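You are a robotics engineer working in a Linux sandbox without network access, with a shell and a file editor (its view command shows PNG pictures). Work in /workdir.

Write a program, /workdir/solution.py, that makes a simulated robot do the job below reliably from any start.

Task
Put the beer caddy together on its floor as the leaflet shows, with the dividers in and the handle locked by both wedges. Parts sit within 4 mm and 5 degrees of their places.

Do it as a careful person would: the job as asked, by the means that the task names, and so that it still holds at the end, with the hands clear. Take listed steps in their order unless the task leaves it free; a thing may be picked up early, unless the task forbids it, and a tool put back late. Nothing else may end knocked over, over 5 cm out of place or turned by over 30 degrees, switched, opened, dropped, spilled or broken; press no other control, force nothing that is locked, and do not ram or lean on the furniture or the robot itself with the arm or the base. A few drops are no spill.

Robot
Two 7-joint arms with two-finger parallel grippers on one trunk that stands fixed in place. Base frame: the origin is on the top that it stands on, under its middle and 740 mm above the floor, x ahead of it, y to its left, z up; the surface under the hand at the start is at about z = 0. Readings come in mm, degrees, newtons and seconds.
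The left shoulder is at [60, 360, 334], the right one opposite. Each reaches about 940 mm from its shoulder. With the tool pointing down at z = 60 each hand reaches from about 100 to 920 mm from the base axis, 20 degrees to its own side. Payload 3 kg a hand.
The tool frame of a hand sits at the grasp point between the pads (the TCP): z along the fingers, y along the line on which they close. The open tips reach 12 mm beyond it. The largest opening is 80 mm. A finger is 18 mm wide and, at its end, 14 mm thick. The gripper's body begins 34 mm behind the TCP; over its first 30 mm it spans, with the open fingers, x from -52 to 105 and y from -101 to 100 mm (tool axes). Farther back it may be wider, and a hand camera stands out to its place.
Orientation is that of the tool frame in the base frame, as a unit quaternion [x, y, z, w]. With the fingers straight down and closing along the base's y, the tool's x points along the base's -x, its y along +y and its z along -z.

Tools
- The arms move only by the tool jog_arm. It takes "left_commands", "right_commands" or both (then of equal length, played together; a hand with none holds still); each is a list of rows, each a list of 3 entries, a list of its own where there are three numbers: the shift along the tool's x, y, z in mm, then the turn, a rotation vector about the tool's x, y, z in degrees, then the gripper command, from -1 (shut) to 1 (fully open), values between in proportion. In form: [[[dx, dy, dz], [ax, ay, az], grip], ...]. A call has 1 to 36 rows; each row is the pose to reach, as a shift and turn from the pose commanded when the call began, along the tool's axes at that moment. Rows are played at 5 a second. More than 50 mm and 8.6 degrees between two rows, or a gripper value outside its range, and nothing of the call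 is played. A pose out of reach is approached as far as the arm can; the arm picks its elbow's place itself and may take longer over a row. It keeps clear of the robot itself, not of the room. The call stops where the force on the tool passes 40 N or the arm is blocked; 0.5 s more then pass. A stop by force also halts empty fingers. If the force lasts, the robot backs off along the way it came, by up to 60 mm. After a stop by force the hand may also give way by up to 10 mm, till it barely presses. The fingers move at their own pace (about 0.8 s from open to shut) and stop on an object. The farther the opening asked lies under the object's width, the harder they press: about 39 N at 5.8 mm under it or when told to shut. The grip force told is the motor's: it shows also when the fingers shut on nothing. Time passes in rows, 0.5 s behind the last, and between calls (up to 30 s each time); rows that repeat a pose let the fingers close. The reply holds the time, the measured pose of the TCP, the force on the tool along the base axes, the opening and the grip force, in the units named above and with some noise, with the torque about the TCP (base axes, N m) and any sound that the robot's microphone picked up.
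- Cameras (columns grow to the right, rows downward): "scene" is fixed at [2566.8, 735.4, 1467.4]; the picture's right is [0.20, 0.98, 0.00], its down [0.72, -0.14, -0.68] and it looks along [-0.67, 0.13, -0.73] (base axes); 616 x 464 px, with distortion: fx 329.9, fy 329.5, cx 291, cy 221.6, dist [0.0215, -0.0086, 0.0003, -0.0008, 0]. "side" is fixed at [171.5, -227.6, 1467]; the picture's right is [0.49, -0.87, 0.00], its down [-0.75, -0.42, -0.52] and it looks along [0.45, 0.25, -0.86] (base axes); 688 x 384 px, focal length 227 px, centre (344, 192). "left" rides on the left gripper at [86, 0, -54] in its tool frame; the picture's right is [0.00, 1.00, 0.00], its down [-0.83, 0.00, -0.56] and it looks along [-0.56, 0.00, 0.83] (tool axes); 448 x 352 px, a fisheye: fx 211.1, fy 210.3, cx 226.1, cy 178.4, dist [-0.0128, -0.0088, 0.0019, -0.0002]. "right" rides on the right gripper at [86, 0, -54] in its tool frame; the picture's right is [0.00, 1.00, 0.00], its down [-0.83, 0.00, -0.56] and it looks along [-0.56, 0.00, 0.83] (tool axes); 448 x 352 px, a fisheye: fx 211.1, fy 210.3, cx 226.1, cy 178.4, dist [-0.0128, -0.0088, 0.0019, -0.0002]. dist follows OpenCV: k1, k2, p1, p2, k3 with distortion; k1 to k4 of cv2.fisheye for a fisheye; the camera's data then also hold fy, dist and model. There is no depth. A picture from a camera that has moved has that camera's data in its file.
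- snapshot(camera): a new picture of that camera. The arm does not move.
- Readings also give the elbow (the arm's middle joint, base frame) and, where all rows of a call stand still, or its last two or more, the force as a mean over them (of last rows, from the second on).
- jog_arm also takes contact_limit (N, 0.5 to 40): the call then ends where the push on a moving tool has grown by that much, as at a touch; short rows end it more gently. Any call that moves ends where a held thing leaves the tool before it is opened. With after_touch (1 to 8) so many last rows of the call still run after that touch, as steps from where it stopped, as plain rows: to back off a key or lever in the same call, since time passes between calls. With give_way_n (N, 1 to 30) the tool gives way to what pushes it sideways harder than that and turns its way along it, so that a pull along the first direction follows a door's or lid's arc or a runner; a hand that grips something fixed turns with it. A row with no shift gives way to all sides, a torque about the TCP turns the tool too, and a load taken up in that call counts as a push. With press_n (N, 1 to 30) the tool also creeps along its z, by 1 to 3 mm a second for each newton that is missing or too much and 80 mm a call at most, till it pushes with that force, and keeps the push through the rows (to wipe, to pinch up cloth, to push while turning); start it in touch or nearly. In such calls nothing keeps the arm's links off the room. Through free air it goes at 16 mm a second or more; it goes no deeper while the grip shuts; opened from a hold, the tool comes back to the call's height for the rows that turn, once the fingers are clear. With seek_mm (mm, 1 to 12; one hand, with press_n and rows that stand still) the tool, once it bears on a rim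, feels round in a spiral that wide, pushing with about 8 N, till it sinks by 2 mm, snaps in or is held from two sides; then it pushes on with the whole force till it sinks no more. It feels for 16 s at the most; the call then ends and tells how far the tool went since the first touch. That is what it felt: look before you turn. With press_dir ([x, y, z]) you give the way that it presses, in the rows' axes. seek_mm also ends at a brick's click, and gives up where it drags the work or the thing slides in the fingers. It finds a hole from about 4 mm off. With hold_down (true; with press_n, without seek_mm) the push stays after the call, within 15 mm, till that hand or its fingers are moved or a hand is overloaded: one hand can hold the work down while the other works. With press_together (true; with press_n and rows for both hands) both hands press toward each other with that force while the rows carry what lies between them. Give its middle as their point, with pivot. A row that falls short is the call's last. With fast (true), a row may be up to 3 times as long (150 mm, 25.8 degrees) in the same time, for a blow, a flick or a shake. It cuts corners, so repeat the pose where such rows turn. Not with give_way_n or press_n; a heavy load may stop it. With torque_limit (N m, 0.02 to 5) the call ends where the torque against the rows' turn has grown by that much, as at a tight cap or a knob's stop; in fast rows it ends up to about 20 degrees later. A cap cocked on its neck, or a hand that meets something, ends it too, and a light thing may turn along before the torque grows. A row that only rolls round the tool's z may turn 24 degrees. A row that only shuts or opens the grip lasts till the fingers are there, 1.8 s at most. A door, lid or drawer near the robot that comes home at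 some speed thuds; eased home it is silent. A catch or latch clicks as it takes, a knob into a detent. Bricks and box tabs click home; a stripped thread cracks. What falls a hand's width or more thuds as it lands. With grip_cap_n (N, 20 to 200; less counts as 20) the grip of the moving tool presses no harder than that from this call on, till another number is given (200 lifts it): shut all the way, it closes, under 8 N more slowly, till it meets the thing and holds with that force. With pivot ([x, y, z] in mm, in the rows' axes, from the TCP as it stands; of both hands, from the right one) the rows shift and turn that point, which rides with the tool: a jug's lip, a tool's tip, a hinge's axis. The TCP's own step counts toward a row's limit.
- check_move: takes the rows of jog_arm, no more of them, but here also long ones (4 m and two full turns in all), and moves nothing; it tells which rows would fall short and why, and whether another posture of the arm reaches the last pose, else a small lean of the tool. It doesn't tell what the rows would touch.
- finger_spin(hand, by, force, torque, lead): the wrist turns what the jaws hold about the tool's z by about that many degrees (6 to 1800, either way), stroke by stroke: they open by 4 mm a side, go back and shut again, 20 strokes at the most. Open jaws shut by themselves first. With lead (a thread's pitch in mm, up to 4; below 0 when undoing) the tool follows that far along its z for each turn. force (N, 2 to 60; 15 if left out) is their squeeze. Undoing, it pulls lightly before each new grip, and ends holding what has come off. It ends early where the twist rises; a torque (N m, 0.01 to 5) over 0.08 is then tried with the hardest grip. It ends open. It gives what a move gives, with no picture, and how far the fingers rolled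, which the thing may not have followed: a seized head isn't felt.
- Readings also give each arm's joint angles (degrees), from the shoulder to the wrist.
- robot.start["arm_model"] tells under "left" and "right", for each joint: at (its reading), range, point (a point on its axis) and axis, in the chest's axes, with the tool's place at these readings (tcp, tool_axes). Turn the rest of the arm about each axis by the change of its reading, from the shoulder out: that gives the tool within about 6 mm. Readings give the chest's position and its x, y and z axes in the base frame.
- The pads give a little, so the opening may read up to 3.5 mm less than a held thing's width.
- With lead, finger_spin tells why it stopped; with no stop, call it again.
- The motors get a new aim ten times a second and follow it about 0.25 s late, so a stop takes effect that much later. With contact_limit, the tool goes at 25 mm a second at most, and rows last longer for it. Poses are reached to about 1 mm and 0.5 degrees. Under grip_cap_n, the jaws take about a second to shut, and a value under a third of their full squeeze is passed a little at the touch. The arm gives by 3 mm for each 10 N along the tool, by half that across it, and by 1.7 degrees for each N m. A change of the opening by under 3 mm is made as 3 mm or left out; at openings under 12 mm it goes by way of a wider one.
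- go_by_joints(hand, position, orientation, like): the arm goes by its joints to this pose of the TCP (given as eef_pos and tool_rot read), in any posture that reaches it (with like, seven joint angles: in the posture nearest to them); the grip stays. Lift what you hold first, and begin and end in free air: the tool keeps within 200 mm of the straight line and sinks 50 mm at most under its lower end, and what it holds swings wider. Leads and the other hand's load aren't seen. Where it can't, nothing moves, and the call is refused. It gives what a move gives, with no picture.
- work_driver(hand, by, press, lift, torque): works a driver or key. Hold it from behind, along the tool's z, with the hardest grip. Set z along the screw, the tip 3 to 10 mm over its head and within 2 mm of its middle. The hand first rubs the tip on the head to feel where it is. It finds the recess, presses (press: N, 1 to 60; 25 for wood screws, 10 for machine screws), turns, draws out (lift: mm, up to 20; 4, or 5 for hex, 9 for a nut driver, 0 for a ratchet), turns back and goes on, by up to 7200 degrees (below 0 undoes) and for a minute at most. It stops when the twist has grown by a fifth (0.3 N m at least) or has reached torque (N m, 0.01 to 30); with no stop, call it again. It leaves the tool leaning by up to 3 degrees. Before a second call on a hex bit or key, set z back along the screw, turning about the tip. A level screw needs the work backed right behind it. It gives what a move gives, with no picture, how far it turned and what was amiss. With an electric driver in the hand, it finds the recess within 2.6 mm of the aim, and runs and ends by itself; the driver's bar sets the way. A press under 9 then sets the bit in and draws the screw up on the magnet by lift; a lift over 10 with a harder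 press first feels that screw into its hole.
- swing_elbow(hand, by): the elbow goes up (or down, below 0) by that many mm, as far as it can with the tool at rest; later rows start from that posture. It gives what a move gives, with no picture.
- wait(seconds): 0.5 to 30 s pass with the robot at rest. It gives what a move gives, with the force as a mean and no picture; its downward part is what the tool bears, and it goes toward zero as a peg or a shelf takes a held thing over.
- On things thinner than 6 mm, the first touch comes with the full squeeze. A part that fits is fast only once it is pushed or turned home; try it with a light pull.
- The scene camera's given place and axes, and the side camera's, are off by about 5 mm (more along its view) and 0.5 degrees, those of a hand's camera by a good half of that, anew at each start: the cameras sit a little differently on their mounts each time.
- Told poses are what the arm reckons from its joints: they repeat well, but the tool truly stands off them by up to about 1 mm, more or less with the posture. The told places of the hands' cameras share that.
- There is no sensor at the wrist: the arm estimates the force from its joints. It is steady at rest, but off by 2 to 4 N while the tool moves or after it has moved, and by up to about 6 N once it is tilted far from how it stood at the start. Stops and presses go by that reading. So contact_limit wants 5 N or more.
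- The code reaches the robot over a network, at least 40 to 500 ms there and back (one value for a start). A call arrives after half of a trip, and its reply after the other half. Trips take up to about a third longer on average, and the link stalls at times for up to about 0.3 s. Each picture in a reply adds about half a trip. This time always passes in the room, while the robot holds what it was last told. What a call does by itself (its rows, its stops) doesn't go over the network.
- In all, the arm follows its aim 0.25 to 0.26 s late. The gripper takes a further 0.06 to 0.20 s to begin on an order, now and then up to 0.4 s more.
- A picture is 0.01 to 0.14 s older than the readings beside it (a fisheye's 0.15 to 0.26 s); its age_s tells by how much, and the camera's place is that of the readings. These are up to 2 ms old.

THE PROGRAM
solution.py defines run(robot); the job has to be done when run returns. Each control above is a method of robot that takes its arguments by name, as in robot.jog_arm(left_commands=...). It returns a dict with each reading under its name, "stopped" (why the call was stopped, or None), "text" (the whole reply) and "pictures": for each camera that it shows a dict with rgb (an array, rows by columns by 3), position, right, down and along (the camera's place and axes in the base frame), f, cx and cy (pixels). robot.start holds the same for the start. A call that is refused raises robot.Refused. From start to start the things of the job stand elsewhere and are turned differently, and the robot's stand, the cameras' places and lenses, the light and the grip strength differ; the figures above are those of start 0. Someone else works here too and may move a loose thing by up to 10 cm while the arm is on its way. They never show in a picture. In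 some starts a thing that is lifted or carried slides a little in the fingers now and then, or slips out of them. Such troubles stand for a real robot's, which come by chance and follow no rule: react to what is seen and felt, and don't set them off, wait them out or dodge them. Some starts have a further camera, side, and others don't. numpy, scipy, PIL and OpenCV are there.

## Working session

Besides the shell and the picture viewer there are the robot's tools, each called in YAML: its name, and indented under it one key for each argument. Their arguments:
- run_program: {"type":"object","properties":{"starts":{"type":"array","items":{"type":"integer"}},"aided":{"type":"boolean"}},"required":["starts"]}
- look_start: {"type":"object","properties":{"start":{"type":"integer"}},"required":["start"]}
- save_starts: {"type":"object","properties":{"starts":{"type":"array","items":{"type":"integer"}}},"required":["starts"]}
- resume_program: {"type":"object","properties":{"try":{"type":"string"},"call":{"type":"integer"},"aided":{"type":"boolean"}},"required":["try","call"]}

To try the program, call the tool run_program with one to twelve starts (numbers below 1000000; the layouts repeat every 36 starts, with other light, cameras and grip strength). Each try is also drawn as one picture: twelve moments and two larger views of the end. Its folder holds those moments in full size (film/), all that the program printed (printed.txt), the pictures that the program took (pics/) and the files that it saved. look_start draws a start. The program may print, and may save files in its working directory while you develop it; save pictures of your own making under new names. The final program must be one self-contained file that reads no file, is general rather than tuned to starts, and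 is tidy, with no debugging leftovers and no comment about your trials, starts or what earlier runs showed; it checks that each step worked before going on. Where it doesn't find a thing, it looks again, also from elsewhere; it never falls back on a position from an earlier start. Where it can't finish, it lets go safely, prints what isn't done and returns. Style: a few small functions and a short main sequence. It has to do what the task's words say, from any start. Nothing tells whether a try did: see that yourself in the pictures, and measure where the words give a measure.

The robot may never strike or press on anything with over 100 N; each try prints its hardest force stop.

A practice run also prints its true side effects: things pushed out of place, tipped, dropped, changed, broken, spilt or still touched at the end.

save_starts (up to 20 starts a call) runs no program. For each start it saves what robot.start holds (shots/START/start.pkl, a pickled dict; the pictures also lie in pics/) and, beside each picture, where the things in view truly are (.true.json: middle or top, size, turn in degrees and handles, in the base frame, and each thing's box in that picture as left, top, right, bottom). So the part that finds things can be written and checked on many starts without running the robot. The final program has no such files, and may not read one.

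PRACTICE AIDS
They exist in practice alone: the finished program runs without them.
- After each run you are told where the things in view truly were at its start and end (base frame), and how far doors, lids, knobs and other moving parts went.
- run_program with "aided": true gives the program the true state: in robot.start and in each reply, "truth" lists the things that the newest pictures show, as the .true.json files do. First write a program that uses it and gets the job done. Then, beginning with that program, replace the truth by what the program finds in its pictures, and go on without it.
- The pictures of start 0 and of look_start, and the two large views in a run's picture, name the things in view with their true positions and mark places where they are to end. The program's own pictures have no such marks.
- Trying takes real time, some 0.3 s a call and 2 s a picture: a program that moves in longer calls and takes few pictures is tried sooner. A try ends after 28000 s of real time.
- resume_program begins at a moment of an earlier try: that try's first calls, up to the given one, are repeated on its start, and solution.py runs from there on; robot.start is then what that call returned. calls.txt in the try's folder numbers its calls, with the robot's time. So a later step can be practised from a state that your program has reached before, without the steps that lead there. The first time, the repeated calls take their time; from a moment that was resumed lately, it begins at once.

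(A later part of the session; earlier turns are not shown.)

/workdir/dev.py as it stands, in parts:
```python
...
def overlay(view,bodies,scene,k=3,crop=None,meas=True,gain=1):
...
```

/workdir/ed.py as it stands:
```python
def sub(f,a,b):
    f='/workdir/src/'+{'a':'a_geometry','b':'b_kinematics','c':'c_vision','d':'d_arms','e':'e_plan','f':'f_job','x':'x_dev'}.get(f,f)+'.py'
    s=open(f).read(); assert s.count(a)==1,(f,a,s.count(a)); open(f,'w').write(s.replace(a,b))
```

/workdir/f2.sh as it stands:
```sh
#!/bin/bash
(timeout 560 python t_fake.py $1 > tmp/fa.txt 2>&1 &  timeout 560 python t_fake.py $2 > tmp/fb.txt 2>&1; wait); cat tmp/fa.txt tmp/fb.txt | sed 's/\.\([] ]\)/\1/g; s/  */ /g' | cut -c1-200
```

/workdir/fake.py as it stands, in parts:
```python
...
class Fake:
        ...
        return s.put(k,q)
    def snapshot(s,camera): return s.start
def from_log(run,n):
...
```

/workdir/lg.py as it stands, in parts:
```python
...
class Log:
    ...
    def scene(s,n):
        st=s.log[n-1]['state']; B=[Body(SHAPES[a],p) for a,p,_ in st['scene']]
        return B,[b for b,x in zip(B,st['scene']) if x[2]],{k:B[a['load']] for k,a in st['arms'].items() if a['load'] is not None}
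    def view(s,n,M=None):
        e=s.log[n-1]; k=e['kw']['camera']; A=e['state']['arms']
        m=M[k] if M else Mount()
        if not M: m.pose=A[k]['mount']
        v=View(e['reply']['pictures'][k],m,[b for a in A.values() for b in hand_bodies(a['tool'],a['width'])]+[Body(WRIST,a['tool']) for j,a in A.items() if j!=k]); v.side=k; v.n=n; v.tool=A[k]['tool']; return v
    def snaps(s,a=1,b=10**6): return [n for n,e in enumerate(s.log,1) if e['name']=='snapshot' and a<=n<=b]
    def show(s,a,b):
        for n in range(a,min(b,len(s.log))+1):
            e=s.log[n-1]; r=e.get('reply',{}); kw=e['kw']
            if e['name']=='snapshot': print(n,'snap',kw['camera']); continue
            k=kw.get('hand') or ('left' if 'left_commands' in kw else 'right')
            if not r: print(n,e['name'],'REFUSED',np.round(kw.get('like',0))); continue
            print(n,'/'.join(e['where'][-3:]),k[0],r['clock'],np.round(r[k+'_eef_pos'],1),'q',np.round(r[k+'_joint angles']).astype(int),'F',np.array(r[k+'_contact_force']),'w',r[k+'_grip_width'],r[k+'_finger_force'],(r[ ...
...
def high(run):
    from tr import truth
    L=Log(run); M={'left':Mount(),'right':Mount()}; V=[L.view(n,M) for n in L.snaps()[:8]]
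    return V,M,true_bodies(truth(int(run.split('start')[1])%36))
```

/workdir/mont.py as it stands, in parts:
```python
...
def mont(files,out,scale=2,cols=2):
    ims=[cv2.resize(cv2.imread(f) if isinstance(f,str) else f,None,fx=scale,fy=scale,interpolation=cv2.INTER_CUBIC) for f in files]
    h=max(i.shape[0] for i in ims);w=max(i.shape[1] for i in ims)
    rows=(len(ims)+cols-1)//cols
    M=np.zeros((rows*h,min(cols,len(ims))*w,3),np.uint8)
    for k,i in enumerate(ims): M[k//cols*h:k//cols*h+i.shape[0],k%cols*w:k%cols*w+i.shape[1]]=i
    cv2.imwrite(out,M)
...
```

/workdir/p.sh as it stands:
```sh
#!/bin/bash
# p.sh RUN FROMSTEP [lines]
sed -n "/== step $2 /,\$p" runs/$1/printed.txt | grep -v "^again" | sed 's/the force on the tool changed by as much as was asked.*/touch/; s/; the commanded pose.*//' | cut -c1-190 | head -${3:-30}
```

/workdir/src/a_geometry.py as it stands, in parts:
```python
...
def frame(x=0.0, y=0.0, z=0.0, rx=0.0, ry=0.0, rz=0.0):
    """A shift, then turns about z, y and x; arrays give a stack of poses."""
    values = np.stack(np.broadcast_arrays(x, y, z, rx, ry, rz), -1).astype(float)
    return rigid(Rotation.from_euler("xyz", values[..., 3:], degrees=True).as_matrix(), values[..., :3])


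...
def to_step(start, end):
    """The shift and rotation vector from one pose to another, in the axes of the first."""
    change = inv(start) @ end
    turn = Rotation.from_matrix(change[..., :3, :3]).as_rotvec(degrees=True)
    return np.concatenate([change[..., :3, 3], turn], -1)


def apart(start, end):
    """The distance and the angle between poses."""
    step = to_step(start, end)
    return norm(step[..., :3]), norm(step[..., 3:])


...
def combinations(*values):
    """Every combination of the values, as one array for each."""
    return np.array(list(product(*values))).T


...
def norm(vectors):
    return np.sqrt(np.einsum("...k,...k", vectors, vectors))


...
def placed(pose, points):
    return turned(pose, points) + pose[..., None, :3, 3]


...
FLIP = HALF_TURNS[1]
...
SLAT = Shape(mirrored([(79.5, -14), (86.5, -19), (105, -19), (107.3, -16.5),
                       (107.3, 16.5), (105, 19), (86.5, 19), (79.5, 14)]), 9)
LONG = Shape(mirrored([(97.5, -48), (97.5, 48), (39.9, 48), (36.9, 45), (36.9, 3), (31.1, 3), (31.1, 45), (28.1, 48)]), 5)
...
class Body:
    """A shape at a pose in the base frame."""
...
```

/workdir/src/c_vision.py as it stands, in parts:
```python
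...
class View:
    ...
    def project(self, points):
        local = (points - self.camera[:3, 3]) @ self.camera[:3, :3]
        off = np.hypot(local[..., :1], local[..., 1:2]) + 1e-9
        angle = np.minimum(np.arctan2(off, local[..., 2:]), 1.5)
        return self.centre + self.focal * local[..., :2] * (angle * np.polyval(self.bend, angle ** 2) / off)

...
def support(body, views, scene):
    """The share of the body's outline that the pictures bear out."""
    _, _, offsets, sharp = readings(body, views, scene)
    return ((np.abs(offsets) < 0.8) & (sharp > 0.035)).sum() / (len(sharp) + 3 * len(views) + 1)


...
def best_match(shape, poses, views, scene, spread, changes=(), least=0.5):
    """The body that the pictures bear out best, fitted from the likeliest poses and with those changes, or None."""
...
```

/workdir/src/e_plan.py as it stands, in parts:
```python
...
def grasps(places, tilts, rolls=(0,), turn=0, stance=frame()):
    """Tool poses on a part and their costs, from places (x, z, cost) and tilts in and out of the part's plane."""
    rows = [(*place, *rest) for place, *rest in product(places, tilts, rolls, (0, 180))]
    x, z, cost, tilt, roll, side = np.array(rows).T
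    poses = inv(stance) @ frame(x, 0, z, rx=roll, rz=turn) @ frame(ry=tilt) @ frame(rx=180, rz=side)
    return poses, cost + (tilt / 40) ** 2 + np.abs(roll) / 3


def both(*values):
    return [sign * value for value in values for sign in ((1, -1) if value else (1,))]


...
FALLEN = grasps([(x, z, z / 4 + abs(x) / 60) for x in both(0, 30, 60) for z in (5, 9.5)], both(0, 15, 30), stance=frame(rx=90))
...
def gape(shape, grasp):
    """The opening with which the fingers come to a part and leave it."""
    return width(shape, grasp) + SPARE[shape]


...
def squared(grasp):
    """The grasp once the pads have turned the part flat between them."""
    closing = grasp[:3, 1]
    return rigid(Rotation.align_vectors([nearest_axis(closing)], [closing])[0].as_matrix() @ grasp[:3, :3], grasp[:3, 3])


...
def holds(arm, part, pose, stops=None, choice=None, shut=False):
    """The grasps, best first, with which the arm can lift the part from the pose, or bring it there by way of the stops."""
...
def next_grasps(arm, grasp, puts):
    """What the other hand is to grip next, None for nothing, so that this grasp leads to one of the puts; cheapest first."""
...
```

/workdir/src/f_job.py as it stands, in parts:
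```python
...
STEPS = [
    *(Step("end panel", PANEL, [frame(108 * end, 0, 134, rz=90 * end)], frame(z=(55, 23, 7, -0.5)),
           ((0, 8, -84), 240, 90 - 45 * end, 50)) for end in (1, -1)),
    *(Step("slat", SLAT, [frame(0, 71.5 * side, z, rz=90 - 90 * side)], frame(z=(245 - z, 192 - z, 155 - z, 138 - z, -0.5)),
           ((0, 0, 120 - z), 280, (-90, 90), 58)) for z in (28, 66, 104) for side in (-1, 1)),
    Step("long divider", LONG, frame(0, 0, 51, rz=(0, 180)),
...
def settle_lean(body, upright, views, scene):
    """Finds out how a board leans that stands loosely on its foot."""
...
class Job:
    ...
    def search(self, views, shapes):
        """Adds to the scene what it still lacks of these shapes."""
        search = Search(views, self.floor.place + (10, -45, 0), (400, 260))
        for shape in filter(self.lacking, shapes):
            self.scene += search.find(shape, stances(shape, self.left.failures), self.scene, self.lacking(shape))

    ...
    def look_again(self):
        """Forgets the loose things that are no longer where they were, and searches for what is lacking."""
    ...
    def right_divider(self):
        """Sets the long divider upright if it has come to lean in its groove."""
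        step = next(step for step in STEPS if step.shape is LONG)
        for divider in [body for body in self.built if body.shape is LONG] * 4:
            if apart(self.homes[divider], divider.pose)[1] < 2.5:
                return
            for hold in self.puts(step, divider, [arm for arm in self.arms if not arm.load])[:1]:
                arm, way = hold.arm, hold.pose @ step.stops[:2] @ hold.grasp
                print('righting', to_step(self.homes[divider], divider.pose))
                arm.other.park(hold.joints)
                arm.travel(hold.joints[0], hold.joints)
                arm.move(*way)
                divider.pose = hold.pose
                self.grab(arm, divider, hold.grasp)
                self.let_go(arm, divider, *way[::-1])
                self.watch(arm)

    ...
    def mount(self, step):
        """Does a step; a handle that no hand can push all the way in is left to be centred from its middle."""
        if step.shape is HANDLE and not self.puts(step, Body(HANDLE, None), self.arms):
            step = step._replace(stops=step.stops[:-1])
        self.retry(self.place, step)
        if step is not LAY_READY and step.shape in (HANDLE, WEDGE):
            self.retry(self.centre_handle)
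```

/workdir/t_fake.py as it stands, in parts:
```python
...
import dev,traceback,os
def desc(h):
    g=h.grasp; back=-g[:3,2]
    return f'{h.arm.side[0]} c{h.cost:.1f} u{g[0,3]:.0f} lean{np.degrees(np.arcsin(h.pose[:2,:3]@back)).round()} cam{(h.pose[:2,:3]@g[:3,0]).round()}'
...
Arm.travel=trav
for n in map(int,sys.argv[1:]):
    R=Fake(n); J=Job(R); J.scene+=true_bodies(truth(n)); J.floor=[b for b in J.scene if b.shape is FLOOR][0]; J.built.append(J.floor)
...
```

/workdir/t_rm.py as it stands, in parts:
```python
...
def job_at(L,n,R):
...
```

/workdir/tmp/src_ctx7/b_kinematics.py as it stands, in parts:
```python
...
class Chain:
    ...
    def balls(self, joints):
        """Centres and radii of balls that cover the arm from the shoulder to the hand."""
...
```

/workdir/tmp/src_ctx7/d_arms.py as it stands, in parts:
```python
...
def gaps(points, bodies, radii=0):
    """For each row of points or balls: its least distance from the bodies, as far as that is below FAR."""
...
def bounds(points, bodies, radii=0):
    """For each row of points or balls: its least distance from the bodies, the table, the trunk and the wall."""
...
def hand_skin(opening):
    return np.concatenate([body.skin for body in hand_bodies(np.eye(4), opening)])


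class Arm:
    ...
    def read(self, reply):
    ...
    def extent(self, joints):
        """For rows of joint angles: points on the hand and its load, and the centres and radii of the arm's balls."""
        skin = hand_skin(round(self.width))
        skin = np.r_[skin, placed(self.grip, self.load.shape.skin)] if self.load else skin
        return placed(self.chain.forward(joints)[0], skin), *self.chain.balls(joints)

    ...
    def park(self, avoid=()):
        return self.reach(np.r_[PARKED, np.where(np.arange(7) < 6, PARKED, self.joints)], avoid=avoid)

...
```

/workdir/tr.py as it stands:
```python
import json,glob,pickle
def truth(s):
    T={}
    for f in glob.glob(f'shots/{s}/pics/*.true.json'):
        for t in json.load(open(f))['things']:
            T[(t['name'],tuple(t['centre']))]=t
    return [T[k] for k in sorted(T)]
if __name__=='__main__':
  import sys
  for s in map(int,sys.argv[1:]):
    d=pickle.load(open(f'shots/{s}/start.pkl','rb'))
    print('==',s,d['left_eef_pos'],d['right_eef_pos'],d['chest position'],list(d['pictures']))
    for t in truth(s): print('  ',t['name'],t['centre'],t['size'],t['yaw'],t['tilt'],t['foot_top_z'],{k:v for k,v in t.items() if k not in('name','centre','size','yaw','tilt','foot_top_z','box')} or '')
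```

```bash
cd /workdir && cat > t_fl.py <<'E'
from fake import *
import dev
J,L=from_log('019_start22',559)
M={a.side:a.mount for a in J.arms}
V=[L.view(n,M) for n in L.snaps(559,577)]
J.tour=lambda *a:V
J.scene[:]=[b for b in J.scene if b.shape is not SLAT or b in J.built]
J.left.failures=J.right.failures=1
t=time.time(); J.look_again(); print('time',time.time()-t)
p=[b for b in J.scene if b.shape is SLAT and b not in J.built][0]; print(p.place,Rotation.from_matrix(p.pose[:3,:3]).as_euler('xyz',degrees=True),support(p,V,J.scene))
for n in (519,550):
    v=[L.view(n,M)]; swing=100/p.shape.high[0]; y, yaw = combinations(range(-9, 10), swing * np.arange(-4, 4.1, 0.8))
    s=best_match(p.shape, p.pose @ frame(y=y, rz=yaw), v, set(J.scene)-{p}, (swing / 3, 1, 0.3, 0.5, 0.1, swing), [FLIP], 0.4); print(to_step(p.pose,s.pose))
src=open('t_fake.py').read(); exec(src[src.index('def desc'):src.index('for n in map')])
J.left.park(); J.right.park()
t=time.time(); J.mount(STEPS[7]); print(time.time()-t, J.left.robot.log)
E
python t_fl.py 2>&1 | cut -c1-400 &
cat > t_ln.py <<'E'
from fake import *
import dev,glob
from lg import Log
from t_rm import job_at
for d in sorted(glob.glob('runs/01[5-9]_*')):
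    run=d.split('/')[1]; L=Log(run); R=Fake(int(run.split('start')[1])%36); out=[]
    for n in L.snaps():
        e=L.log[n-1]
        if n==len(L.log) or L.log[n]['name']!='snapshot' or 'watch' not in e['where']: continue
        if not (8 in L.marks and n>L.marks[8][0]): continue
        J=job_at(L,n,R); b=next((b for b in J.scene if b.shape is LONG),None)
        if b is None or not(b in J.built or 'check' in e['where']): continue
        V=[L.view(n),L.view(n+1)]; home=J.floor.pose@frame(z=51); t=time.time(); settle_lean(b,home,V,J.scene)
        out.append('%.1f'%to_step(home,b.pose)[3]+('(%.2f)'%support(b,V,J.scene) if not out or abs(to_step(home,b.pose)[3])>2 else ''))
    if out: print(run,' '.join(out).replace('-0.0','0').replace('0.0','0'),'%.2fs'%(time.time()-t),flush=True)
E
python t_ln.py 2>&1 | cut -c1-500; wait
```

```text
again [ 223.86 -119.86   52.16] 0.79
again [ 388.39 -284.03   35.73] 0.78
again [ 730.63 -285.59   35.9 ] 0.66
[0.83, 0.83, 0.83] time 10.420989751815796
[ 798.37 -115.08   20.45] [93.48 -0.4  91.06] 0.8309178743961353
[0.87, 0.84] [  0.54  -0.31   0.65  -0.27   0.17 179.05]
[0.9, 0.87] [ -0.46  -0.66   0.74  -0.22  -0.1  179.25]
Traceback (most recent call last):
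  File "/workdir/t_fl.py", line 16, in <module>
    t=time.time(); J.mount(STEPS[7]); print(time.time()-t, J.left.robot.log)
                   ~~~~~~~^^^^^^^^^^
  File "/workdir/src/f_job.py", line 425, in mount
    self.retry(self.place, step)
    ~~~~~~~~~~^^^^^^^^^^^^^^^^^^
  File "<string>", line 5, in <lambda>
  File "/workdir/src/f_job.py", line 356, in place
    arm = next((arm for arm in self.arms if arm.load), None) or self.pick(self.choose(step))
                                                                          ~~~~~~~~~~~^^^^^^
  File "/workdir/src/f_job.py", line 156, in choose
    raise Trouble(f"no {step.name} can be gripped")
dev.Trouble: no slat can be gripped
015_start5 0(0.73) 1.3 0.9 0.9 1.3 0.9 1.3 0.4 0.21s
016_start9 0(0.52) 0.4 0 0.4 0 -0.9 0 0 0 0 0 0 0 0 0 0 0 0 0 0 0 2.6(0.52) -10.4(0.47) 2.6(0.50) 13.4(0.53) 0.23s
017_start10 -11.7(0.29) 1.3 -0.9 -0.4 0.9 0.9 0.4 -0.4 -0.9 0 0.4 0.4 0 -0.4 -0.4 0.4 0.18s
017_start11 -11.7(0.28) 0.4 0.9 0.4 0.9 0.9 1.3 0.9 0.4 0.4 0.4 0.4 0.4 -1.3 -0.4 0.17s
017_start14 -12.6(0.31) -0.4 0.4 0 -0.4 0 -0.4 0 0 0.4 0 0 0 0 -0.9 0 0.25s
017_start15 -12.6(0.28) -0.4 0.4 0 0 0 0 0.4 0 0.4 0.4 0.4 0.4 0.4 1.7 0.4 1.3 0.9 0.9 1.3 2.6(0.43) 2.2(0.52) 2.6(0.47) 2.2(0.46) 2.6(0.53) -0.9 2.2(0.41) 2.2(0.43) 0.18s
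Traceback (most recent call last):
  File "/workdir/t_ln.py", line 6, in <module>
    run=d.split('/')[1]; L=Log(run); R=Fake(int(run.split('start')[1])%36); out=[]
                           ~~~^^^^^
  File "/workdir/lg.py", line 5, in __init__
    s.dir=glob.glob(f'/workdir/runs/{run}')[0]; d=pickle.load(open(s.dir+'/log.pkl','rb')); s.log=d['log']; s.marks=d['marks']
                                                              ~~~~^^^^^^^^^^^^^^^^^^^^^^^
FileNotFoundError: [Errno 2] No such file or directory: '/workdir/runs/018_start18/log.pkl'
```

```bash
cd /workdir && cat > t_ln2.py <<'E'
from fake import *
from lg import Log
from t_rm import job_at
ims=[]
for run in sys.argv[1:]:
    L=Log(run); R=Fake(int(run.split('start')[1])%36)
    n=next(n for n in L.snaps(L.marks[8][0]+12) if 'check' in L.log[n-1]['where'])
    J=job_at(L,n,R); b=next(b for b in J.scene if b.shape is LONG); V=[L.view(n),L.view(n+1)]; home=J.floor.pose@frame(z=51); settle_lean(b,home,V,J.scene)
    print(run,n,to_step(home,b.pose)[3],support(b,V,J.scene))
    for v in V:
        c=v.project(b.place+(0,0,20)).astype(int).clip(80,(448-80,352-80)); crop=(c[0]-80,c[1]-80,c[0]+80,c[1]+80)
        ims+=[overlay(v,[b],J.scene,3,crop,gain=1.3)]
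mont(ims[-6:],'tmp/m.png',1,3)
E
python t_ln2.py 017_start1{0,1,4,5} 019_start1{6,7,9} 019_start62 019_start54; sed -i "s/glob.glob('runs\/01\[5-9\]_\*')/glob.glob('runs\/'+sys.argv[1])/; s/n>L.marks\[8\]\[0\]/n>L.marks[8][0]+12/" t_ln.py; python t_ln.py '019*'
```

```text
017_start10 672 1.3 0.6340579710144928
017_start11 504 0.43333333333333335 0.6474820143884892
017_start14 518 -0.4333333333333334 0.6498194945848376
017_start15 623 -12.566666666666668 0.2781954887218045
019_start16 744 -10.833333333333337 0.5540983606557377
019_start17 792 0.43333333333333335 0.7046263345195729
019_start19 555 0.4333333333333334 0.7338129496402878
019_start62 661 -0.4333333333333334 0.5663082437275986
019_start54 769 -10.83333333333334 0.6530612244897959
019_start16 -10.8(0.55) 0.18s
019_start17 0.4(0.70) 0.4 0.4 0.4 0.4 0.4 0.4 1.7 0.4 0.4 0.4 0.4 0.4 0.4 -0.4 0.4 0.4 0.4 0.4 2.6(0.68) 2.6(0.60) 2.6(0.65) 0.4 0.4 0.4 0.4 0.4 0.4 0.4 0.4 0.4 0.4 0 0.4 0 0 0 0 0 0.4 0.18s
019_start19 0.4(0.73) 0.4 0 0 0 -0.4 0 -2.6(0.62) 0.4 0.9 0.9 0.9 0.9 0.4 0.9 0.9 0.9 3.0(0.66) 3.0(0.67) 2.6(0.72) 0.4 -0.4 0 0 0 0 0 0 0 0.4 0.4 0.4 0.4 0.4 0.4 0.4 0.18s
019_start54 -10.8(0.65) 0.18s
019_start62 -0.4(0.57) -0.4 -0.4 0 0 0.4 -0.4 -0.4 0 0 0 -0.4 0 0 0 -0.4 0 0 0 0 2.6(0.53) 2.6(0.48) 2.6(0.54) -0.4 2.6(0.45) 0 0 0 0 0 0 -0.9 0 0 0 0 -0.9 0 -0.4 -0.4 -0.4 0.14s
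```

```bash
cd /workdir && python - <<'E'
from ed import sub
sub('f','''        step = next(step for step in STEPS if step.shape is LONG)
        for divider in [body for body in self.built if body.shape is LONG] * 4:
            if apart(self.homes[divider], divider.pose)[1] < 2.5:
''','''        divider, step = self.built[-1], next(step for step in STEPS if step.shape is LONG)
        for _ in range(4):
            if divider.shape is not LONG or apart(self.homes[divider], divider.pose)[1] < 4:
''')
sub('f','Sets the long divider upright if it has come to lean in its groove.','Sets the long divider upright if it has come to lean in its groove while nothing crosses it yet.')
E
cat > t_fl2.py <<'E'
from fake import *
J,L=from_log('019_start22',559)
p=[b for b in J.scene if b.shape is SLAT and b not in J.built][0]; p.pose=frame(798.4,-115,20.5,rx=93.5,rz=91)
puts=J.puts(STEPS[7],p,J.arms); print([(h.arm.side,round(h.cost,1),h.grasp[0,3]) for h in puts[:16]])
for a in J.arms:
    H=holds(a,p,p.pose,choice=FALLEN); print(a.side,len(H))
    for h in H[:30]: print(round(h.cost,1),h.grasp[:3,3],h.grasp[:3,0],len(next_grasps(a,squared(h.grasp),puts)),end='; ')
E
python t_fl2.py | cut -c1-1500
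```

```text
[('right', np.float64(0.5), np.float64(0.0)), ('left', np.float64(0.5), np.float64(0.0)), ('left', np.float64(0.6), np.float64(0.0)), ('right', np.float64(0.8), np.float64(0.0)), ('left', np.float64(0.8), np.float64(0.0)), ('left', np.float64(1.0), np.float64(-29.0)), ('left', np.float64(1.0), np.float64(-29.0)), ('left', np.float64(1.1), np.float64(0.0)), ('left', np.float64(1.1), np.float64(29.0)), ('left', np.float64(1.1), np.float64(29.0)), ('left', np.float64(1.1), np.float64(-29.0)), ('right', np.float64(1.1), np.float64(29.0)), ('right', np.float64(1.1), np.float64(0.0)), ('right', np.float64(1.1), np.float64(-29.0)), ('left', np.float64(1.1), np.float64(-29.0)), ('left', np.float64(1.3), np.float64(-29.0))]
left 0
right 0
```

```bash
cd /workdir && cat >> t_fl2.py <<'E'
poses,c=FALLEN; skin=hand_skin(gape(SLAT,poses[0])); print(gape(SLAT,poses[0]))
for b in J.scene:
    if b is not p:
        g=gaps(placed(p.pose@poses,skin),[b])
        if g.min()<1: print(SN[b.shape],b.place,(g<1).mean(),g.max())
print(gaps(placed(poses,skin),[Body(SLAT,np.eye(4))]).max())
E
python t_fl2.py | tail -n +4
```

```text
51.0
short [ 873.65 -131.64   48.19] 0.92 13.75029152088564
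11.5
```

```bash
cd /workdir && python - <<'E'
from ed import sub
sub('e','''FALLEN = grasps([(x, z, z / 4 + abs(x) / 60) for x in both(0, 30, 60) for z in (5, 9.5)], both(0, 15, 30), stance=frame(rx=90))''','''FALLEN = grasps([(x, z, z / 4 + abs(x) / 60) for x in both(0, 35, 65, 96) for z in (5, 9.5)], both(0, 15, 30, 45), stance=frame(rx=90))''')
E
python t_fl2.py | tail -n +2 | cut -c1-700; python t_fl.py 2>&1 | tail -n 3 | cut -c1-700
```

```text
left 2
10.2 [96.  5.  0.] [-0.71  0.71  0.  ] 18; 10.5 [96.   9.5  0. ] [-0.71  0.71  0.  ] 20; right 3
4.3 [-96.   5.   0.] [0.87 0.5  0.  ] 38; 5.4 [-96.    9.5   0. ] [0.87 0.5  0.  ] 40; 8.2 [-96.    9.5   0. ] [-0.87 -0.5  -0.  ] 40; 51.0
leaflet [ 621.95 -404.58  136.92] 0.01020408163265306 35.0
short [ 873.65 -131.64   48.19] 0.7755102040816326 35.0
wedge [ 729.11 -284.74   35.89] 0.02040816326530612 35.0
11.5
[0.87, 0.84] [  0.54  -0.31   0.65  -0.27   0.17 179.05]
[0.9, 0.87] [ -0.46  -0.66   0.74  -0.22  -0.1  179.25]
   pick [ 798.37 -115.08] r c7.3 u-96 lean[  4. -30.] cam[0. 1.] | eye 240 az80 sl119 | eye 336 az-90 sl58 | put l c1.4 u0 lean[16. -0.] cam[-1.  0.] | 3.614445924758911 [('l', [430, 226, 819]), ('r', [453, -360, 819]), ('r', [750, -290, 520]), ('r', [804, -241, 76]), ('r', [591, -265, 721]), ('r', [590, -97, 473]), ('l', [560, 32, 380]), ('l', [438, 42, 470]), ('l', [467, -58, 482]), ('r', [453, -360, 820]), ('l', [641, 165, 146]), ('l', [560, -93, 260]), ('r', [559, -278, 292])]
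```

```bash
cd /workdir && python dg.py 019_start62 | cut -c1-1500; ./p.sh 019_start62 11 45 | cut -c1-170
```

```text
019_start62 [2@142] hand0.32[1,0,-17,0,2,0] [3@192] RRRR #247t [4@256] R [5@314] RR [7@432] RR [8@493] hand0.48[0,0,-6,0,-3,0] lag18.4 lag18.5 lag18.9 lag24.6 lag22.6 lag17.8 lag22.1 lag34.3 lag18.5 lag18.2 !!the part does not go in hand0.33[2,0,-10,0,-5,0] RRR [11@759] RR hand0.28[8,0,-14,0,5,0] RRRRRR hand0.65[-13,0,0,0,0,0] lag14.1 lag0.9sw[8, 0] !!the part does not go in hand0.66[1,0,-5,0,3,0] RRRRRR hand0.28[-3,0,-9,0,4,0] #928t lag8.8sw[10, 10] #934t lag9.3sw[10, 9] #940t lag9.6sw[10, 9] lag2.5sw[17, 1] #952t lag9.5sw[10, 9] #958t lag9.2sw[10, 9] #964t lag9.6sw[10, 9] #970t lag9.0sw[10, 9] lag3.0sw[17, 12] #982t lag9.2sw[10, 9] !!the part does not go in !!there is no clear way for the right arm !!there is no clear way for the right arm !!there is no clear way for the right arm !!Stopped because there is no clear way fo
== step 11 handle call 759 clock 1553.7 cpu 428
[0.91, 0.91] pick left [550.4 -19.8   9.6] moved [ 0.1  0.2 -0.0 -0.0 -0.0 -0.2]
width 19.5 force [ 0.1 -1.2  1.0]
REFUSED go_by_joints it found no way there; nothing moved
REFUSED go_by_joints it found no way there; nothing moved
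[0.68, 0.64, 0.61] in hand 0.28 [  7.7   0.0 -13.8   0.0   4.7  -0.0]
[0.68, 0.59, 0.55] in hand 0.57 [ 2.0  0.4  0.9 -0.0  0.1 -0.0]
REFUSED go_by_joints it found no way there; nothing moved
width 19.5 force [-2.1 -3.2  2.1]
[0.65, 0.62, 0.6] in hand 0.63 [-0.2  1.7 -2.2 -0.1 -0.7 -0.0]
REFUSED go_by_joints it found no way there; nothing moved
width 19.5 force [ 2.0 -0.8 -3.0]
REFUSED go_by_joints it found no way there; nothing moved
REFUSED go_by_joints it found no way there; nothing moved
REFUSED go_by_joints it found no way there; nothing moved
REFUSED go_by_joints it found no way there; nothing moved
[0.55, 0.49, 0.48] in hand 0.62 [ 0.3 -0.8  0.4  0.1  0.0 -0.2]
[0.66, 0.54, 0.53] in hand 0.54 [ 1.6 -0.3  0.1 -0.0 -0.0  0.0]
stop [-260.0    0.0    0.0] nudge [0.0 0.0 0.0] True [ 0.6  0.3 -0.1] lag -1.3 sway [-1.7 -1.7] off [ 1.4 -0.5 -0.4  0.1  0.3 -0.1]
[0.66, 0.56, 0.56] in hand 0.58 [-2.4 -0.1 -0.3 -0.0  0.1 -0.0]
stop [-236.0    0.0    0.0] nudge [0.0 0.0 0.0] True [-0.4  0.8 -1.1] lag 2.6 sway [-1.7 -1.1] off [-2.5 -0.1 -0.5  0.1  0.3 -0.1]
[0.81] in hand 0.65 [-13.4  -0.1  -0.2  -0.0  -0.0   0.0]
stop [-48.0   0.0   0.0] nudge [0.0 0.0 0.0] True [-1.4 -0.8  0.1] lag 14.1 sway [-1.1 -0.6] off [-14.1  -0.1  -0.3   0.2  -0.1  -0.1]
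in hand 0.78 [ 0.3  0.3 -0.6 -0.0  0.3  0.0]
stop [-48.0   0.0   0.0] nudge [0.0 0.0 0.0] True [-2.0  0.4 -0.5] lag -0.2 sway [-1.1 -0.6] off [ 0.2 -0.1 -0.5  0.2  0.2 -0.1]
in hand 0.84 [-0.8 -0.4 -0.2  0.0  0.1  0.0]
stop [-24.0   0.0   0.0] nudge [0.0 0.0 0.0] True [-1.7 -0.2  0.1] lag 0.9 sway [8.3 0.0] off [-0.8 -0.2 -0.3  0.1  0.1  0.0]
TROUBLE the part does not go in
[0.69, 0.6, 0.55] in hand 0.66 [ 0.6 -0.1 -5.2 -0.0  2.7 -0.0]
[0.57, 0.47, 0.44] in hand 0.54 [ 0.3  0.6 -0.7  0.0 -0.1  0.0]
REFUSED go_by_joints it found no way there; nothing moved
width 19.5 force [-3.3 -4.1  2.4]
[0.66, 0.65, 0.62] in hand 0.67 [ 1.0  1.1  1.4 -0.1  1.5 -0.1]
REFUSED go_by_joints it found no way there; nothing moved
width 19.5 force [ 0.9  0.2 -4.4]
REFUSED go_by_joints it found no way there; nothing moved
REFUSED go_by_joints it found no way there; nothing moved
REFUSED go_by_joints it found no way there; nothing moved
REFUSED go_by_joints it found no way there; nothing moved
[0.74, 0.7, 0.66] in hand 0.28 [-2.9  0.0 -8.6  0.1  3.9  0.2]
[0.61, 0.61, 0.58] in hand 0.59 [-0.6  0.0 -0.0 -0.0 -0.1 -0.0]
stop [-260.0    0.0    0.0] nudge [0.0 0.0 0.0] True [-0.1  1.1  0.4] lag 2.4 sway [-1.7 -1.1] off [-2.2 -0.1 -3.4  0.2  1.2  0.0]
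  #928 stopped in row 10 (left hand): touch
[0.64, 0.61, 0.56] in hand 0.67 [1.1 0.2 0.0 0.0 0.2 0.0]
stop [-236.0    0.0    0.0] nudge [0.0 0.0 0.0] False [-4.1 -0.3 -1.5] lag 8.8 sway [9.9 9.9] off [-8.5 -0.6 -3.4  0.2  1.4  0.0]
```

```bash
cd /workdir && for d in runs/01[6-9]*; do s=$(sed -n '/== step 11/,$p' $d/printed.txt | grep "^centre\|^slid\|== step\|TROUBLE" | sed 's/== step \([0-9]*\).*/[\1]/; s/  */ /g' | tr '\n' ' ' | cut -c1-420); [ -n "$s" ] && echo "${d#runs/} $s"; done; python lg.py 019_start62 984 1000 | cut -c1-170
```

```text
016_start6 [11] centre [-9.3 -0.0 -0.1 0.0 -0.0 -0.0] [-0.6 -1.4] centre [-11.3 0.2 -0.0 -0.0 0.0 -0.0] [ 1.4 -0.6] centre [-1.0 0.1 -0.0 -0.0 0.0 0.0] [-1.2 0.0] [12] [0.38, 0.29, 0.09] TROUBLE the part is no longer where it was seen centre [ 7.1 -0.0 -0.1 -0.0 -0.0 0.0] [1.2 0.0] centre [-7.4 -0.2 -0.1 -0.0 0.0 0.0] [-1.2 0.0] centre [-0.5 -0.2 -0.1 -0.0 0.0 -0.0] [0.8 0.0] [13] [0.4, 0.2, 0.18] TROUBLE the part is no longer 
016_start7 [11] centre [-12.4 -0.2 -0.1 0.0 -0.0 0.0] [-2.1 0.6] centre [-11.3 -0.1 -0.0 -0.0 0.0 0.0] [ 0.8 -0.6] centre [-9.5 0.0 -0.0 -0.0 0.0 0.0] [0.6 0.6] centre [ 4.8 0.2 -0.0 -0.0 0.0 -0.0] [ 1.4 -0.8] TROUBLE the handle does not stay in the middle TROUBLE no handle is in sight TROUBLE no handle is in sight 
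016_start9 [11] centre [-10.1 -0.3 -0.1 0.0 0.0 -0.1] [-0.6 4.1] centre [-11.4 -0.2 -0.0 0.0 -0.0 -0.1] [-0.6 -0.6] centre [ 0.5 -0.3 -0.0 0.0 -0.0 -0.1] [ 0.0 -1.2] [12] [0.42, 0.27, 0.09] TROUBLE the part is no longer where it was seen [0.22, 0.2, 0.13] TROUBLE the part is no longer where it was seen [0.22, 0.2, 0.2] TROUBLE the part is no longer where it was seen 
017_start10 [11] TROUBLE the fingers missed the part TROUBLE the fingers missed the part TROUBLE the fingers missed the part TROUBLE the fingers missed the part TROUBLE the fingers missed the part 
017_start11 [11] TROUBLE the fingers missed the part TROUBLE the fingers missed the part TROUBLE the fingers missed the part TROUBLE the fingers missed the part TROUBLE the fingers missed the part 
017_start14 [11] TROUBLE the fingers missed the part TROUBLE the fingers missed the part TROUBLE the fingers missed the part TROUBLE the fingers missed the part TROUBLE the fingers missed the part 
019_start17 [11] centre 4.2 [6.6 0.0] slid [ 0.8 1.5 -0.1] 0.0 centre -0.0 [-1.1 -8.3] slid [-0.9 -1.0 1.2] 0.0 centre -0.7 [-1.7 0.0] [12] centre -0.7 [-1.1 0.0] [13] centre -0.7 [-1.1 0.6] 
019_start19 [11] centre 1.4 [0.6 1.7] [12] centre 0.7 [-2.2 1.1] [13] centre 1.4 [-1.7 0.6] 
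019_start62 [11] TROUBLE the part does not go in TROUBLE the part does not go in TROUBLE there is no clear way for the right arm TROUBLE there is no clear way for the right arm TROUBLE there is no clear way for the right arm 
984 snap left
985 snap right
986 advance/move/jog l 1988.5 [ 173.2 -213.9  258.3] q [ 63  11  17 116  -7  53 -96] F [ 1.6  0.1 -1. ] w 19.5 27.4 
987 insert/move/jog l 1991.0 [ 166.6 -214.3  287.9] q [ 62   9  18 114  -3  57 -98] F [ 0.7  0.4 -3.1] w 19.5 27.1 
988 fingers/move/jog r 1991.9 [ 534.3 -290.   351.2] q [   1    2   -1  113   19   90 -144] F [-0.7 -1.3  0.6] w 80.0 0.1 
989 go/swing/go_by_joints r 1994.9 [ 338.7 -258.3  989.9] q [  19  -40    0   85    1   60 -145] F [-0.7 -3.5  1.8] w 80.0 0.0 
990 fingers/move/jog r 1996.7 [ 337.7 -259.3  991. ] q [  19  -40    0   85    1   60 -145] F [-1.1 -3.4  1.9] w 80.0 0.1 
991 go/swing/go_by_joints l 2000.3 [270.9 -47.8 591. ] q [ 44 -29   9 116  21  73 -51] F [ 0.3 -0.9 -3.7] w 19.5 26.5 
992 go/swing/go_by_joints l 2002.6 [ 600.8 -148.7  517.2] q [34 11  8 94 33 31  0] F [-0.3  0.2 -0.4] w 19.5 27.1 
993 go/swing/go_by_joints r 2007.3 [ 462.5 -243.1  549.8] q [  3 -25  -3 117  34  91 -21] F [-1.8 -1.8  0.1] w 80.0 0.0 
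994 watch/look/settle r 2008.5 [ 462.4 -242.9  549.9] q [  3 -25  -3 117  34  91 -21] F [-1.8 -1.8 -0.1] w 80.0 0.1 
995 snap left
996 snap right
997 fingers/move/jog r 2011.5 [ 462.4 -242.9  549.9] q [  3 -25  -3 117  34  91 -21] F [-1.8 -1.6 -0.1] w 80.0 0.2 
998 go/swing/go_by_joints r 2013.5 [ 452.8 -360.5  819.9] q [  0 -40   0 105   0  60 -45] F [-0.8 -0.8  1.3] w 80.0 0.1 
999 fingers/move/jog r 2014.4 [ 452.9 -360.4  819.9] q [  0 -40   0 105   0  60 -45] F [-0.8 -1.   1.5] w 80.0 0.1 
1000 go/swing/go_by_joints l 2016.7 [ 602.3 -150.6  516.9] q [34 12  8 94 32 31  0] F [-0.2  0.5 -0.4] w 19.5 27.3 sed: can't read runs/018_start18/printed.txt: No such file or directory
```

```bash
cd /workdir && cat t_rv.py | head -30; python - <<'E'
from lg import *
L=Log('019_start62'); print([(n,L.log[n-1]['kw']['camera'][0]) for n in L.snaps(915,945)])
E
```

```text
from t_rm import *
ims=[]
for spec in sys.argv[2:]:
    run,ns=spec.split(':'); ns=list(map(int,ns.split(',')))
    for n,J,arm,V,first,key in sequences(run):
        if n not in ns: continue
        part=arm.load; J.watch(arm)
        for v in V[1:] if sys.argv[1]=='w' else V:
            px=v.project(part.skin); px=px[v.shows(px)]; lo,hi=(px.min(0)-12).clip(0).astype(int),(px.max(0)+12).astype(int); k=int(min(860/(hi-lo)[0],420/(hi-lo)[1],7))
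            for B in ([],[part]):
                im=overlay(v,B,J.scene,k,(*lo,*hi),gain=1.2); c=np.zeros((min(420,im.shape[0]),860,3),np.uint8); c[:im.shape[0],:im.shape[1]]=im[:420,:860]; ims.append(c)
cv2.imwrite('tmp/m.png',np.concatenate([np.concatenate(ims[k:k+2],1) for k in range(0,len(ims),2)]))
[(920, 'l'), (921, 'r'), (925, 'l'), (926, 'r'), (930, 'l'), (931, 'r'), (936, 'l'), (937, 'r'), (942, 'l'), (943, 'r')]
```

```bash
cd /workdir && cat > t_aim.py <<'E'
from lg import *
L=Log('019_start62')
for n in range(905,930):
    e=L.log[n-1]; a=L.log[n]['state']['arms']['left']
    if e['name']!='snapshot' and (e['kw'].get('hand')=='left' or 'left_commands' in e['kw']): print(n,e['name'],'refused' in e,to_step(a['aim'],a['tool']),a['tool'][:3,3],a['joints'].round())
rows=[]
for d in sorted(glob.glob('runs/019*')):
    L=Log(d[5:])
    for n in L.snaps():
        e=L.log[n-1]; a=e['state']['arms'][e['kw']['camera']]
        if a['load'] is not None: rows.append((d[-2:],n,to_step(a['aim'],a['tool'])))
A=np.array([r[2] for r in rows]); print(np.percentile(norm(A[:,:3]),[50,90,99]),np.percentile(norm(A[:,3:]),[50,90,99]))
print([(r[0],r[1],round(norm(r[2][:3]),1),round(norm(r[2][3:]),1)) for r in rows if norm(r[2][:3])>1.3 or norm(r[2][3:])>.5].__repr__().replace('np.float64',''))
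E
python t_aim.py | cut -c1-1200
```

```text
910 go_by_joints False [ 0.09  0.45 -0.3  -0.16  0.02  0.01] [147.9  42.7 447.3] [ 51. -29.   8. 129.  22. 102. -54.]
911 go_by_joints False [ 0.1  -0.18  0.4  -0.03 -0.12 -0.1 ] [ 162.6 -214.   297.7] [ 67.   8.  13. 114.  -2.  59. -98.]
922 jog_arm False [-1.38  0.17 -0.33  0.22 -1.26 -0.02] [ 163.3 -214.   298.3] [ 68.   8.  13. 114.  -5.  58. -96.]
923 jog_arm False [-2.52 -0.04  0.19  0.22 -1.37 -0.02] [ 170.2 -213.8  257.7] [ 67.  11.  13. 116.  -6.  53. -96.]
927 jog_arm False [-2.04  0.16  0.59  0.22 -1.22  0.01] [ 171.3 -214.1  257.7] [ 67.  11.  13. 116.  -6.  53. -96.]
928 jog_arm False [-0.05  0.82  0.73  0.22 -1.22  0.01] [ 187.9 -214.8  257.7] [ 66.  12.  12. 116.  -6.  53. -98.]
[0.47 1.29 6.2 ] [0.23 0.37 1.5 ]
[('16', 104, (1.5), (0.2)), ('16', 363, (2.3), (0.1)), ('16', 523, (3.0), (0.5)), ('16', 529, (3.2), (0.5)), ('16', 535, (1.9), (0.2)), ('16', 547, (2.8), (0.4)), ('16', 571, (0.6), (0.5)), ('16', 618, (2.6), (0.6)), ('16', 624, (1.5), (0.4)), ('16', 630, (2.6), (0.6)), ('16', 636, (6.1), (0.4)), ('16', 648, (1.7), (0.5)), ('16', 660, (1.8), (0.6)), ('17', 101, (1.5), (0.3)), ('17', 513, (1.7), (0.3)), ('17', 519, (3.8), (0.3)), ('17', 525, (3.8), (0.6)), ('17', 555, (2.6), (0.3)), ('17', 567, (3.6), (0.5)), ('17', 628, (2.3), (0.3)), ('17', 634, (1.4), (0.7)), ('17', 640, (1.4), (0.3)), ('17', 646, (9.8), (0.6)), ('17', 652, (8.8), (0.8)), ('17', 658, (9.2), (0.6)), ('17', 669, (3.1), (0.2)), ('17', 675, (6.3), (0.4)), ('17', 681, (6.2), (0.4)), ('17', 687, (8.0), (0.3)), ('17', 763, (1.3), (0.4)), ('17', 768, (2.2), (0.4)), ('17', 774, (3.1), (0.3)), ('17', 780, (3.0), (0.3)), ('17', 786, (3.4), (0.3)), ('19', 103, (2.1), (0.2)), ('22', 138, (1.5), (0.2)), ('22', 416, (1.3), (0.3)), ('54', 100, (3.2),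 (0.1)), ('54', 124, (4.6), (0.1)), ('54', 148, (4.6), (0.2)), ('54', 154, (4.7), (0.1)), ('54', 179, (2.8), (0.2)), ('54', 185, (3.5), (0.2)), ('54', 233, (4.8), (0.2)), ('54', 260,
```

```bash
cd /workdir && python - <<'E'
from lg import *
L=Log('019_start62')
for n in range(911,934):
    e=L.log[n-1]; a=L.log[n]['state']['arms']['left']
    if e['name']!='snapshot': print(n,e['name'],e['kw'].get('hand',''),e['where'][-3:-1],'refused' in e,to_step(a['aim'],a['tool']),e.get('reply',{}).get('left_moment'), np.round(e['kw']['left_commands'][-1][:2],1).tolist() if 'left_commands' in e['kw'] else '',len(e['kw'].get('left_commands',[])))
print(L.log[921]['reply']['text'][:700])
rows=[]
for d in sorted(glob.glob('runs/01[79]*')):
    L=Log(d[5:])
    for n in L.snaps():
        e=L.log[n-1]; a=e['state']['arms'][e['kw']['camera']]
        if a['load'] is not None and apart(a['aim'],a['tool'])[1]>.85: rows.append(f"{d[-2:]}:{n}:{apart(a['aim'],a['tool'])[1]:.1f}")
print(*rows)
E
```

```text
911 go_by_joints left ['go', 'swing'] False [ 0.1  -0.18  0.4  -0.03 -0.12 -0.1 ] [-0.01, 0.06, 0.07]  0
912 go_by_joints right ['go', 'swing'] True [ 0.1  -0.18  0.4  -0.03 -0.12 -0.1 ] None  0
913 go_by_joints right ['swing', 'swing'] False [ 0.1  -0.18  0.4  -0.03 -0.12 -0.1 ] [0.01, 0.18, -0.11]  0
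914 go_by_joints right ['swing', 'swing'] True [ 0.1  -0.18  0.4  -0.03 -0.12 -0.1 ] None  0
915 go_by_joints right ['swing', 'swing'] True [ 0.1  -0.18  0.4  -0.03 -0.12 -0.1 ] None  0
916 jog_arm  ['swing', 'move'] False [ 0.1  -0.18  0.4  -0.03 -0.12 -0.1 ] [0.0, 0.16, -0.08]  0
917 go_by_joints right ['swing', 'swing'] True [ 0.1  -0.18  0.4  -0.03 -0.12 -0.1 ] None  0
918 jog_arm  ['swing', 'move'] False [ 0.1  -0.18  0.4  -0.03 -0.12 -0.1 ] [0.03, 0.15, -0.1]  0
919 wait  ['watch', 'look'] False [ 0.   -0.08  0.1   0.09 -0.12 -0.21] [0.02, 0.17, -0.12]  0
922 jog_arm  ['advance', 'move'] False [-1.38  0.17 -0.33  0.22 -1.26 -0.02] [-0.04, 0.16, -0.07] [[2.2, -0.3, 0.0], [-0.1, 3.9, 0.2]] 2
923 jog_arm  ['advance', 'move'] False [-2.52 -0.04  0.19  0.22 -1.37 -0.02] [-0.13, -0.11, -0.05] [[5.2, 0.0, 40.5], [-0.0, -0.0, 0.0]] 10
924 wait  ['watch', 'look'] False [-1.42  0.26  0.27  0.22 -1.37 -0.02] [-0.2, -0.09, -0.11]  0
927 jog_arm  ['advance', 'move'] False [-2.04  0.16  0.59  0.22 -1.22  0.01] [-0.2, -0.12, -0.13] [[0.6, 0.1, -0.3], [0.0, -0.1, -0.0]] 1
928 jog_arm  ['advance', 'move'] False [-0.05  0.82  0.73  0.22 -1.22  0.01] [-0.15, -0.17, -0.06] [[23.9, 0.0, 1.6], [-0.0, -0.0, 0.0]] 10
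929 wait  ['watch', 'look'] False [-0.05  0.82  0.73  0.22 -1.22  0.01] [-0.14, -0.16, -0.06]  0
932 jog_arm  ['advance', 'move'] False [ 0.99 -0.45  0.1   0.22 -1.34  0.01] [-0.04, 0.14, -0.07] [[-14.6, -0.0, -1.0], [-0.0, -0.0, -0.0]] 3
933 jog_arm  ['advance', 'move'] False [ 0.76  0.44  0.37  0.22 -1.5  -0.03] [-0.05, -0.01, -0.16] [[-1.1, 0.1, 0.3], [-0.0, 0.2, 0.0]] 1
clock: 1880.1
left_eef_pos: [163.3, -214.0, 298.3]
left_tool_rot: [1.0, -0.001, 0.024, -0.002]
left_contact_force: [0.9, -0.9, -0.8]
left_moment: [-0.04, 0.16, -0.07]
left_grip_width: 19.5
left_finger_force: 26.9
left_joint angles: [67.9, 7.9, 13.0, 113.9, -5.2, 58.2, -96.5]
left_elbow: [89.1, 238.9, 635.9]
right_eef_pos: [534.3, -290.0, 351.2]
right_tool_rot: [0.906, -0.33, -0.249, -0.092]
right_contact_force: [-0.7, -1.5, 0.7]
right_moment: [0.3, -0.35, 0.15]
right_grip_width: 80.0
right_finger_force: 0.1
right_joint angles: [1.4, 1.6, -1.3, 112.6, 19.4, 90.2, -144.0]
right_elbow: [151.0, -360.0, 648.2]
left joints allow a turn about the tool's z of: [0.0, 0.0]
chest position: [-0.2, -0.3,
15:789:1.0 15:795:2.1 15:801:2.7 15:807:3.4 15:813:3.6 15:819:4.2 15:825:4.0 15:831:4.2 62:925:1.4 62:930:1.2 62:936:1.5 62:942:1.5 62:948:1.1 62:954:1.5 62:960:1.6 62:966:1.8 62:972:1.5 62:978:1.0 62:984:1.4
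```

```bash
cd /workdir && cat > t_al.py <<'E'
from fake import *
from lg import Log
from t_rm import job_at
import re
for d in sorted(glob.glob('runs/01[679]*')):
    run=d[5:]; L=Log(run); R=Fake(int(run.split('start')[1])%36); out=[]
    for n,e in enumerate(L.log[:-1],1):
        t=e.get('reply',{}).get('text','')
        if e['name']=='snapshot' or not t: continue
        m=re.search(r"(left|right) joints allow a turn about the tool's z of: \[(.*)\]",t)
        near=e['reply']['left_eef_pos'][0]<185 and e['reply']['left_eef_pos'][1]<-100 and ('left_commands' in e['kw'])
        if m and m[2]=='0.0, 0.0' or near:
            J=job_at(L,n+1,R); a=J.right if m and m[1]=='right' else J.left; q=a.joints[None]; P,C,r=a.extent(q); oc,orad=a.other.chain.balls(a.other.joints[None])
            D=cdist(C[0],oc[0])-r[:,None]-orad; Dp=cdist(P[0],oc[0])-orad
            out.append(f"{n}{a.side[0]}[{m[2] if m else ''}] ball{D.min():.0f}{tuple(map(int,np.unravel_index(D.argmin(),D.shape)))} pt{Dp.min():.0f}({Dp.min(0).argmin()}) fix{bounds(P,[])[0]:.0f} oj2={a.other.joints[1]:.0f}")
    print(run,len(out),' | '.join(out[:3]+out[4:8]))
E
python t_al.py | cut -c1-700
```

```text
016_start6 3 170l[0.0, -100.0] ball66(23, 12) pt31(15) fix12 oj2=2 | 171l[10.0, -110.0] ball51(25, 15) pt31(15) fix18 oj2=2 | 175l[10.0, -110.0] ball54(25, 15) pt34(15) fix21 oj2=2
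016_start7 3 171l[0.0, -100.0] ball64(25, 15) pt29(15) fix11 oj2=2 | 172l[10.0, -110.0] ball52(25, 15) pt32(15) fix19 oj2=2 | 176l[10.0, -110.0] ball53(25, 15) pt32(15) fix20 oj2=2
016_start8 0 
016_start9 3 307l[10.0, -100.0] ball69(23, 12) pt33(15) fix18 oj2=2 | 308l[10.0, -110.0] ball58(25, 15) pt37(15) fix26 oj2=2 | 312l[20.0, -110.0] ball57(25, 15) pt36(15) fix25 oj2=2
017_start10 0 
017_start11 0 
017_start12 0 
017_start14 2 565r[0.0, 0.0] ball196(12, 24) pt347(25) fix35 oj2=12 | 566r[0.0, 0.0] ball196(12, 24) pt346(25) fix-2 oj2=12
017_start15 0 
019_start16 0 
019_start17 3 919l[0.0, -100.0] ball65(25, 15) pt31(15) fix11 oj2=2 | 920l[10.0, -110.0] ball53(25, 15) pt33(15) fix20 oj2=2 | 924l[10.0, -110.0] ball53(25, 15) pt33(15) fix20 oj2=2
019_start19 5 562r[0.0, 0.0] ball210(4, 25) pt343(25) fix35 oj2=11 | 563r[0.0, 0.0] ball210(4, 25) pt341(25) fix3 oj2=11 | 669l[0.0, -100.0] ball66(23, 12) pt33(15) fix11 oj2=2 | 674l[10.0, -110.0] ball52(25, 15) pt33(15) fix17 oj2=2
019_start22 0 
019_start54 0 
019_start62 27 831l[0.0, 0.0] ball33(25, 16) pt18(16) fix8 oj2=2 | 832l[0.0, -70.0] ball40(25, 15) pt26(15) fix14 oj2=2 | 836l[0.0, -70.0] ball40(25, 15) pt26(15) fix14 oj2=2 | 922l[0.0, 0.0] ball28(25, 16) pt14(16) fix3 oj2=2 | 923l[0.0, -70.0] ball29(25, 15) pt19(15) fix8 oj2=2 | 927l[0.0, -70.0] ball31(25, 15) pt21(15) fix11 oj2=2 | 932l[0.0, -70.0] ball34(25, 15) pt23(15) fix14 oj2=2
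```

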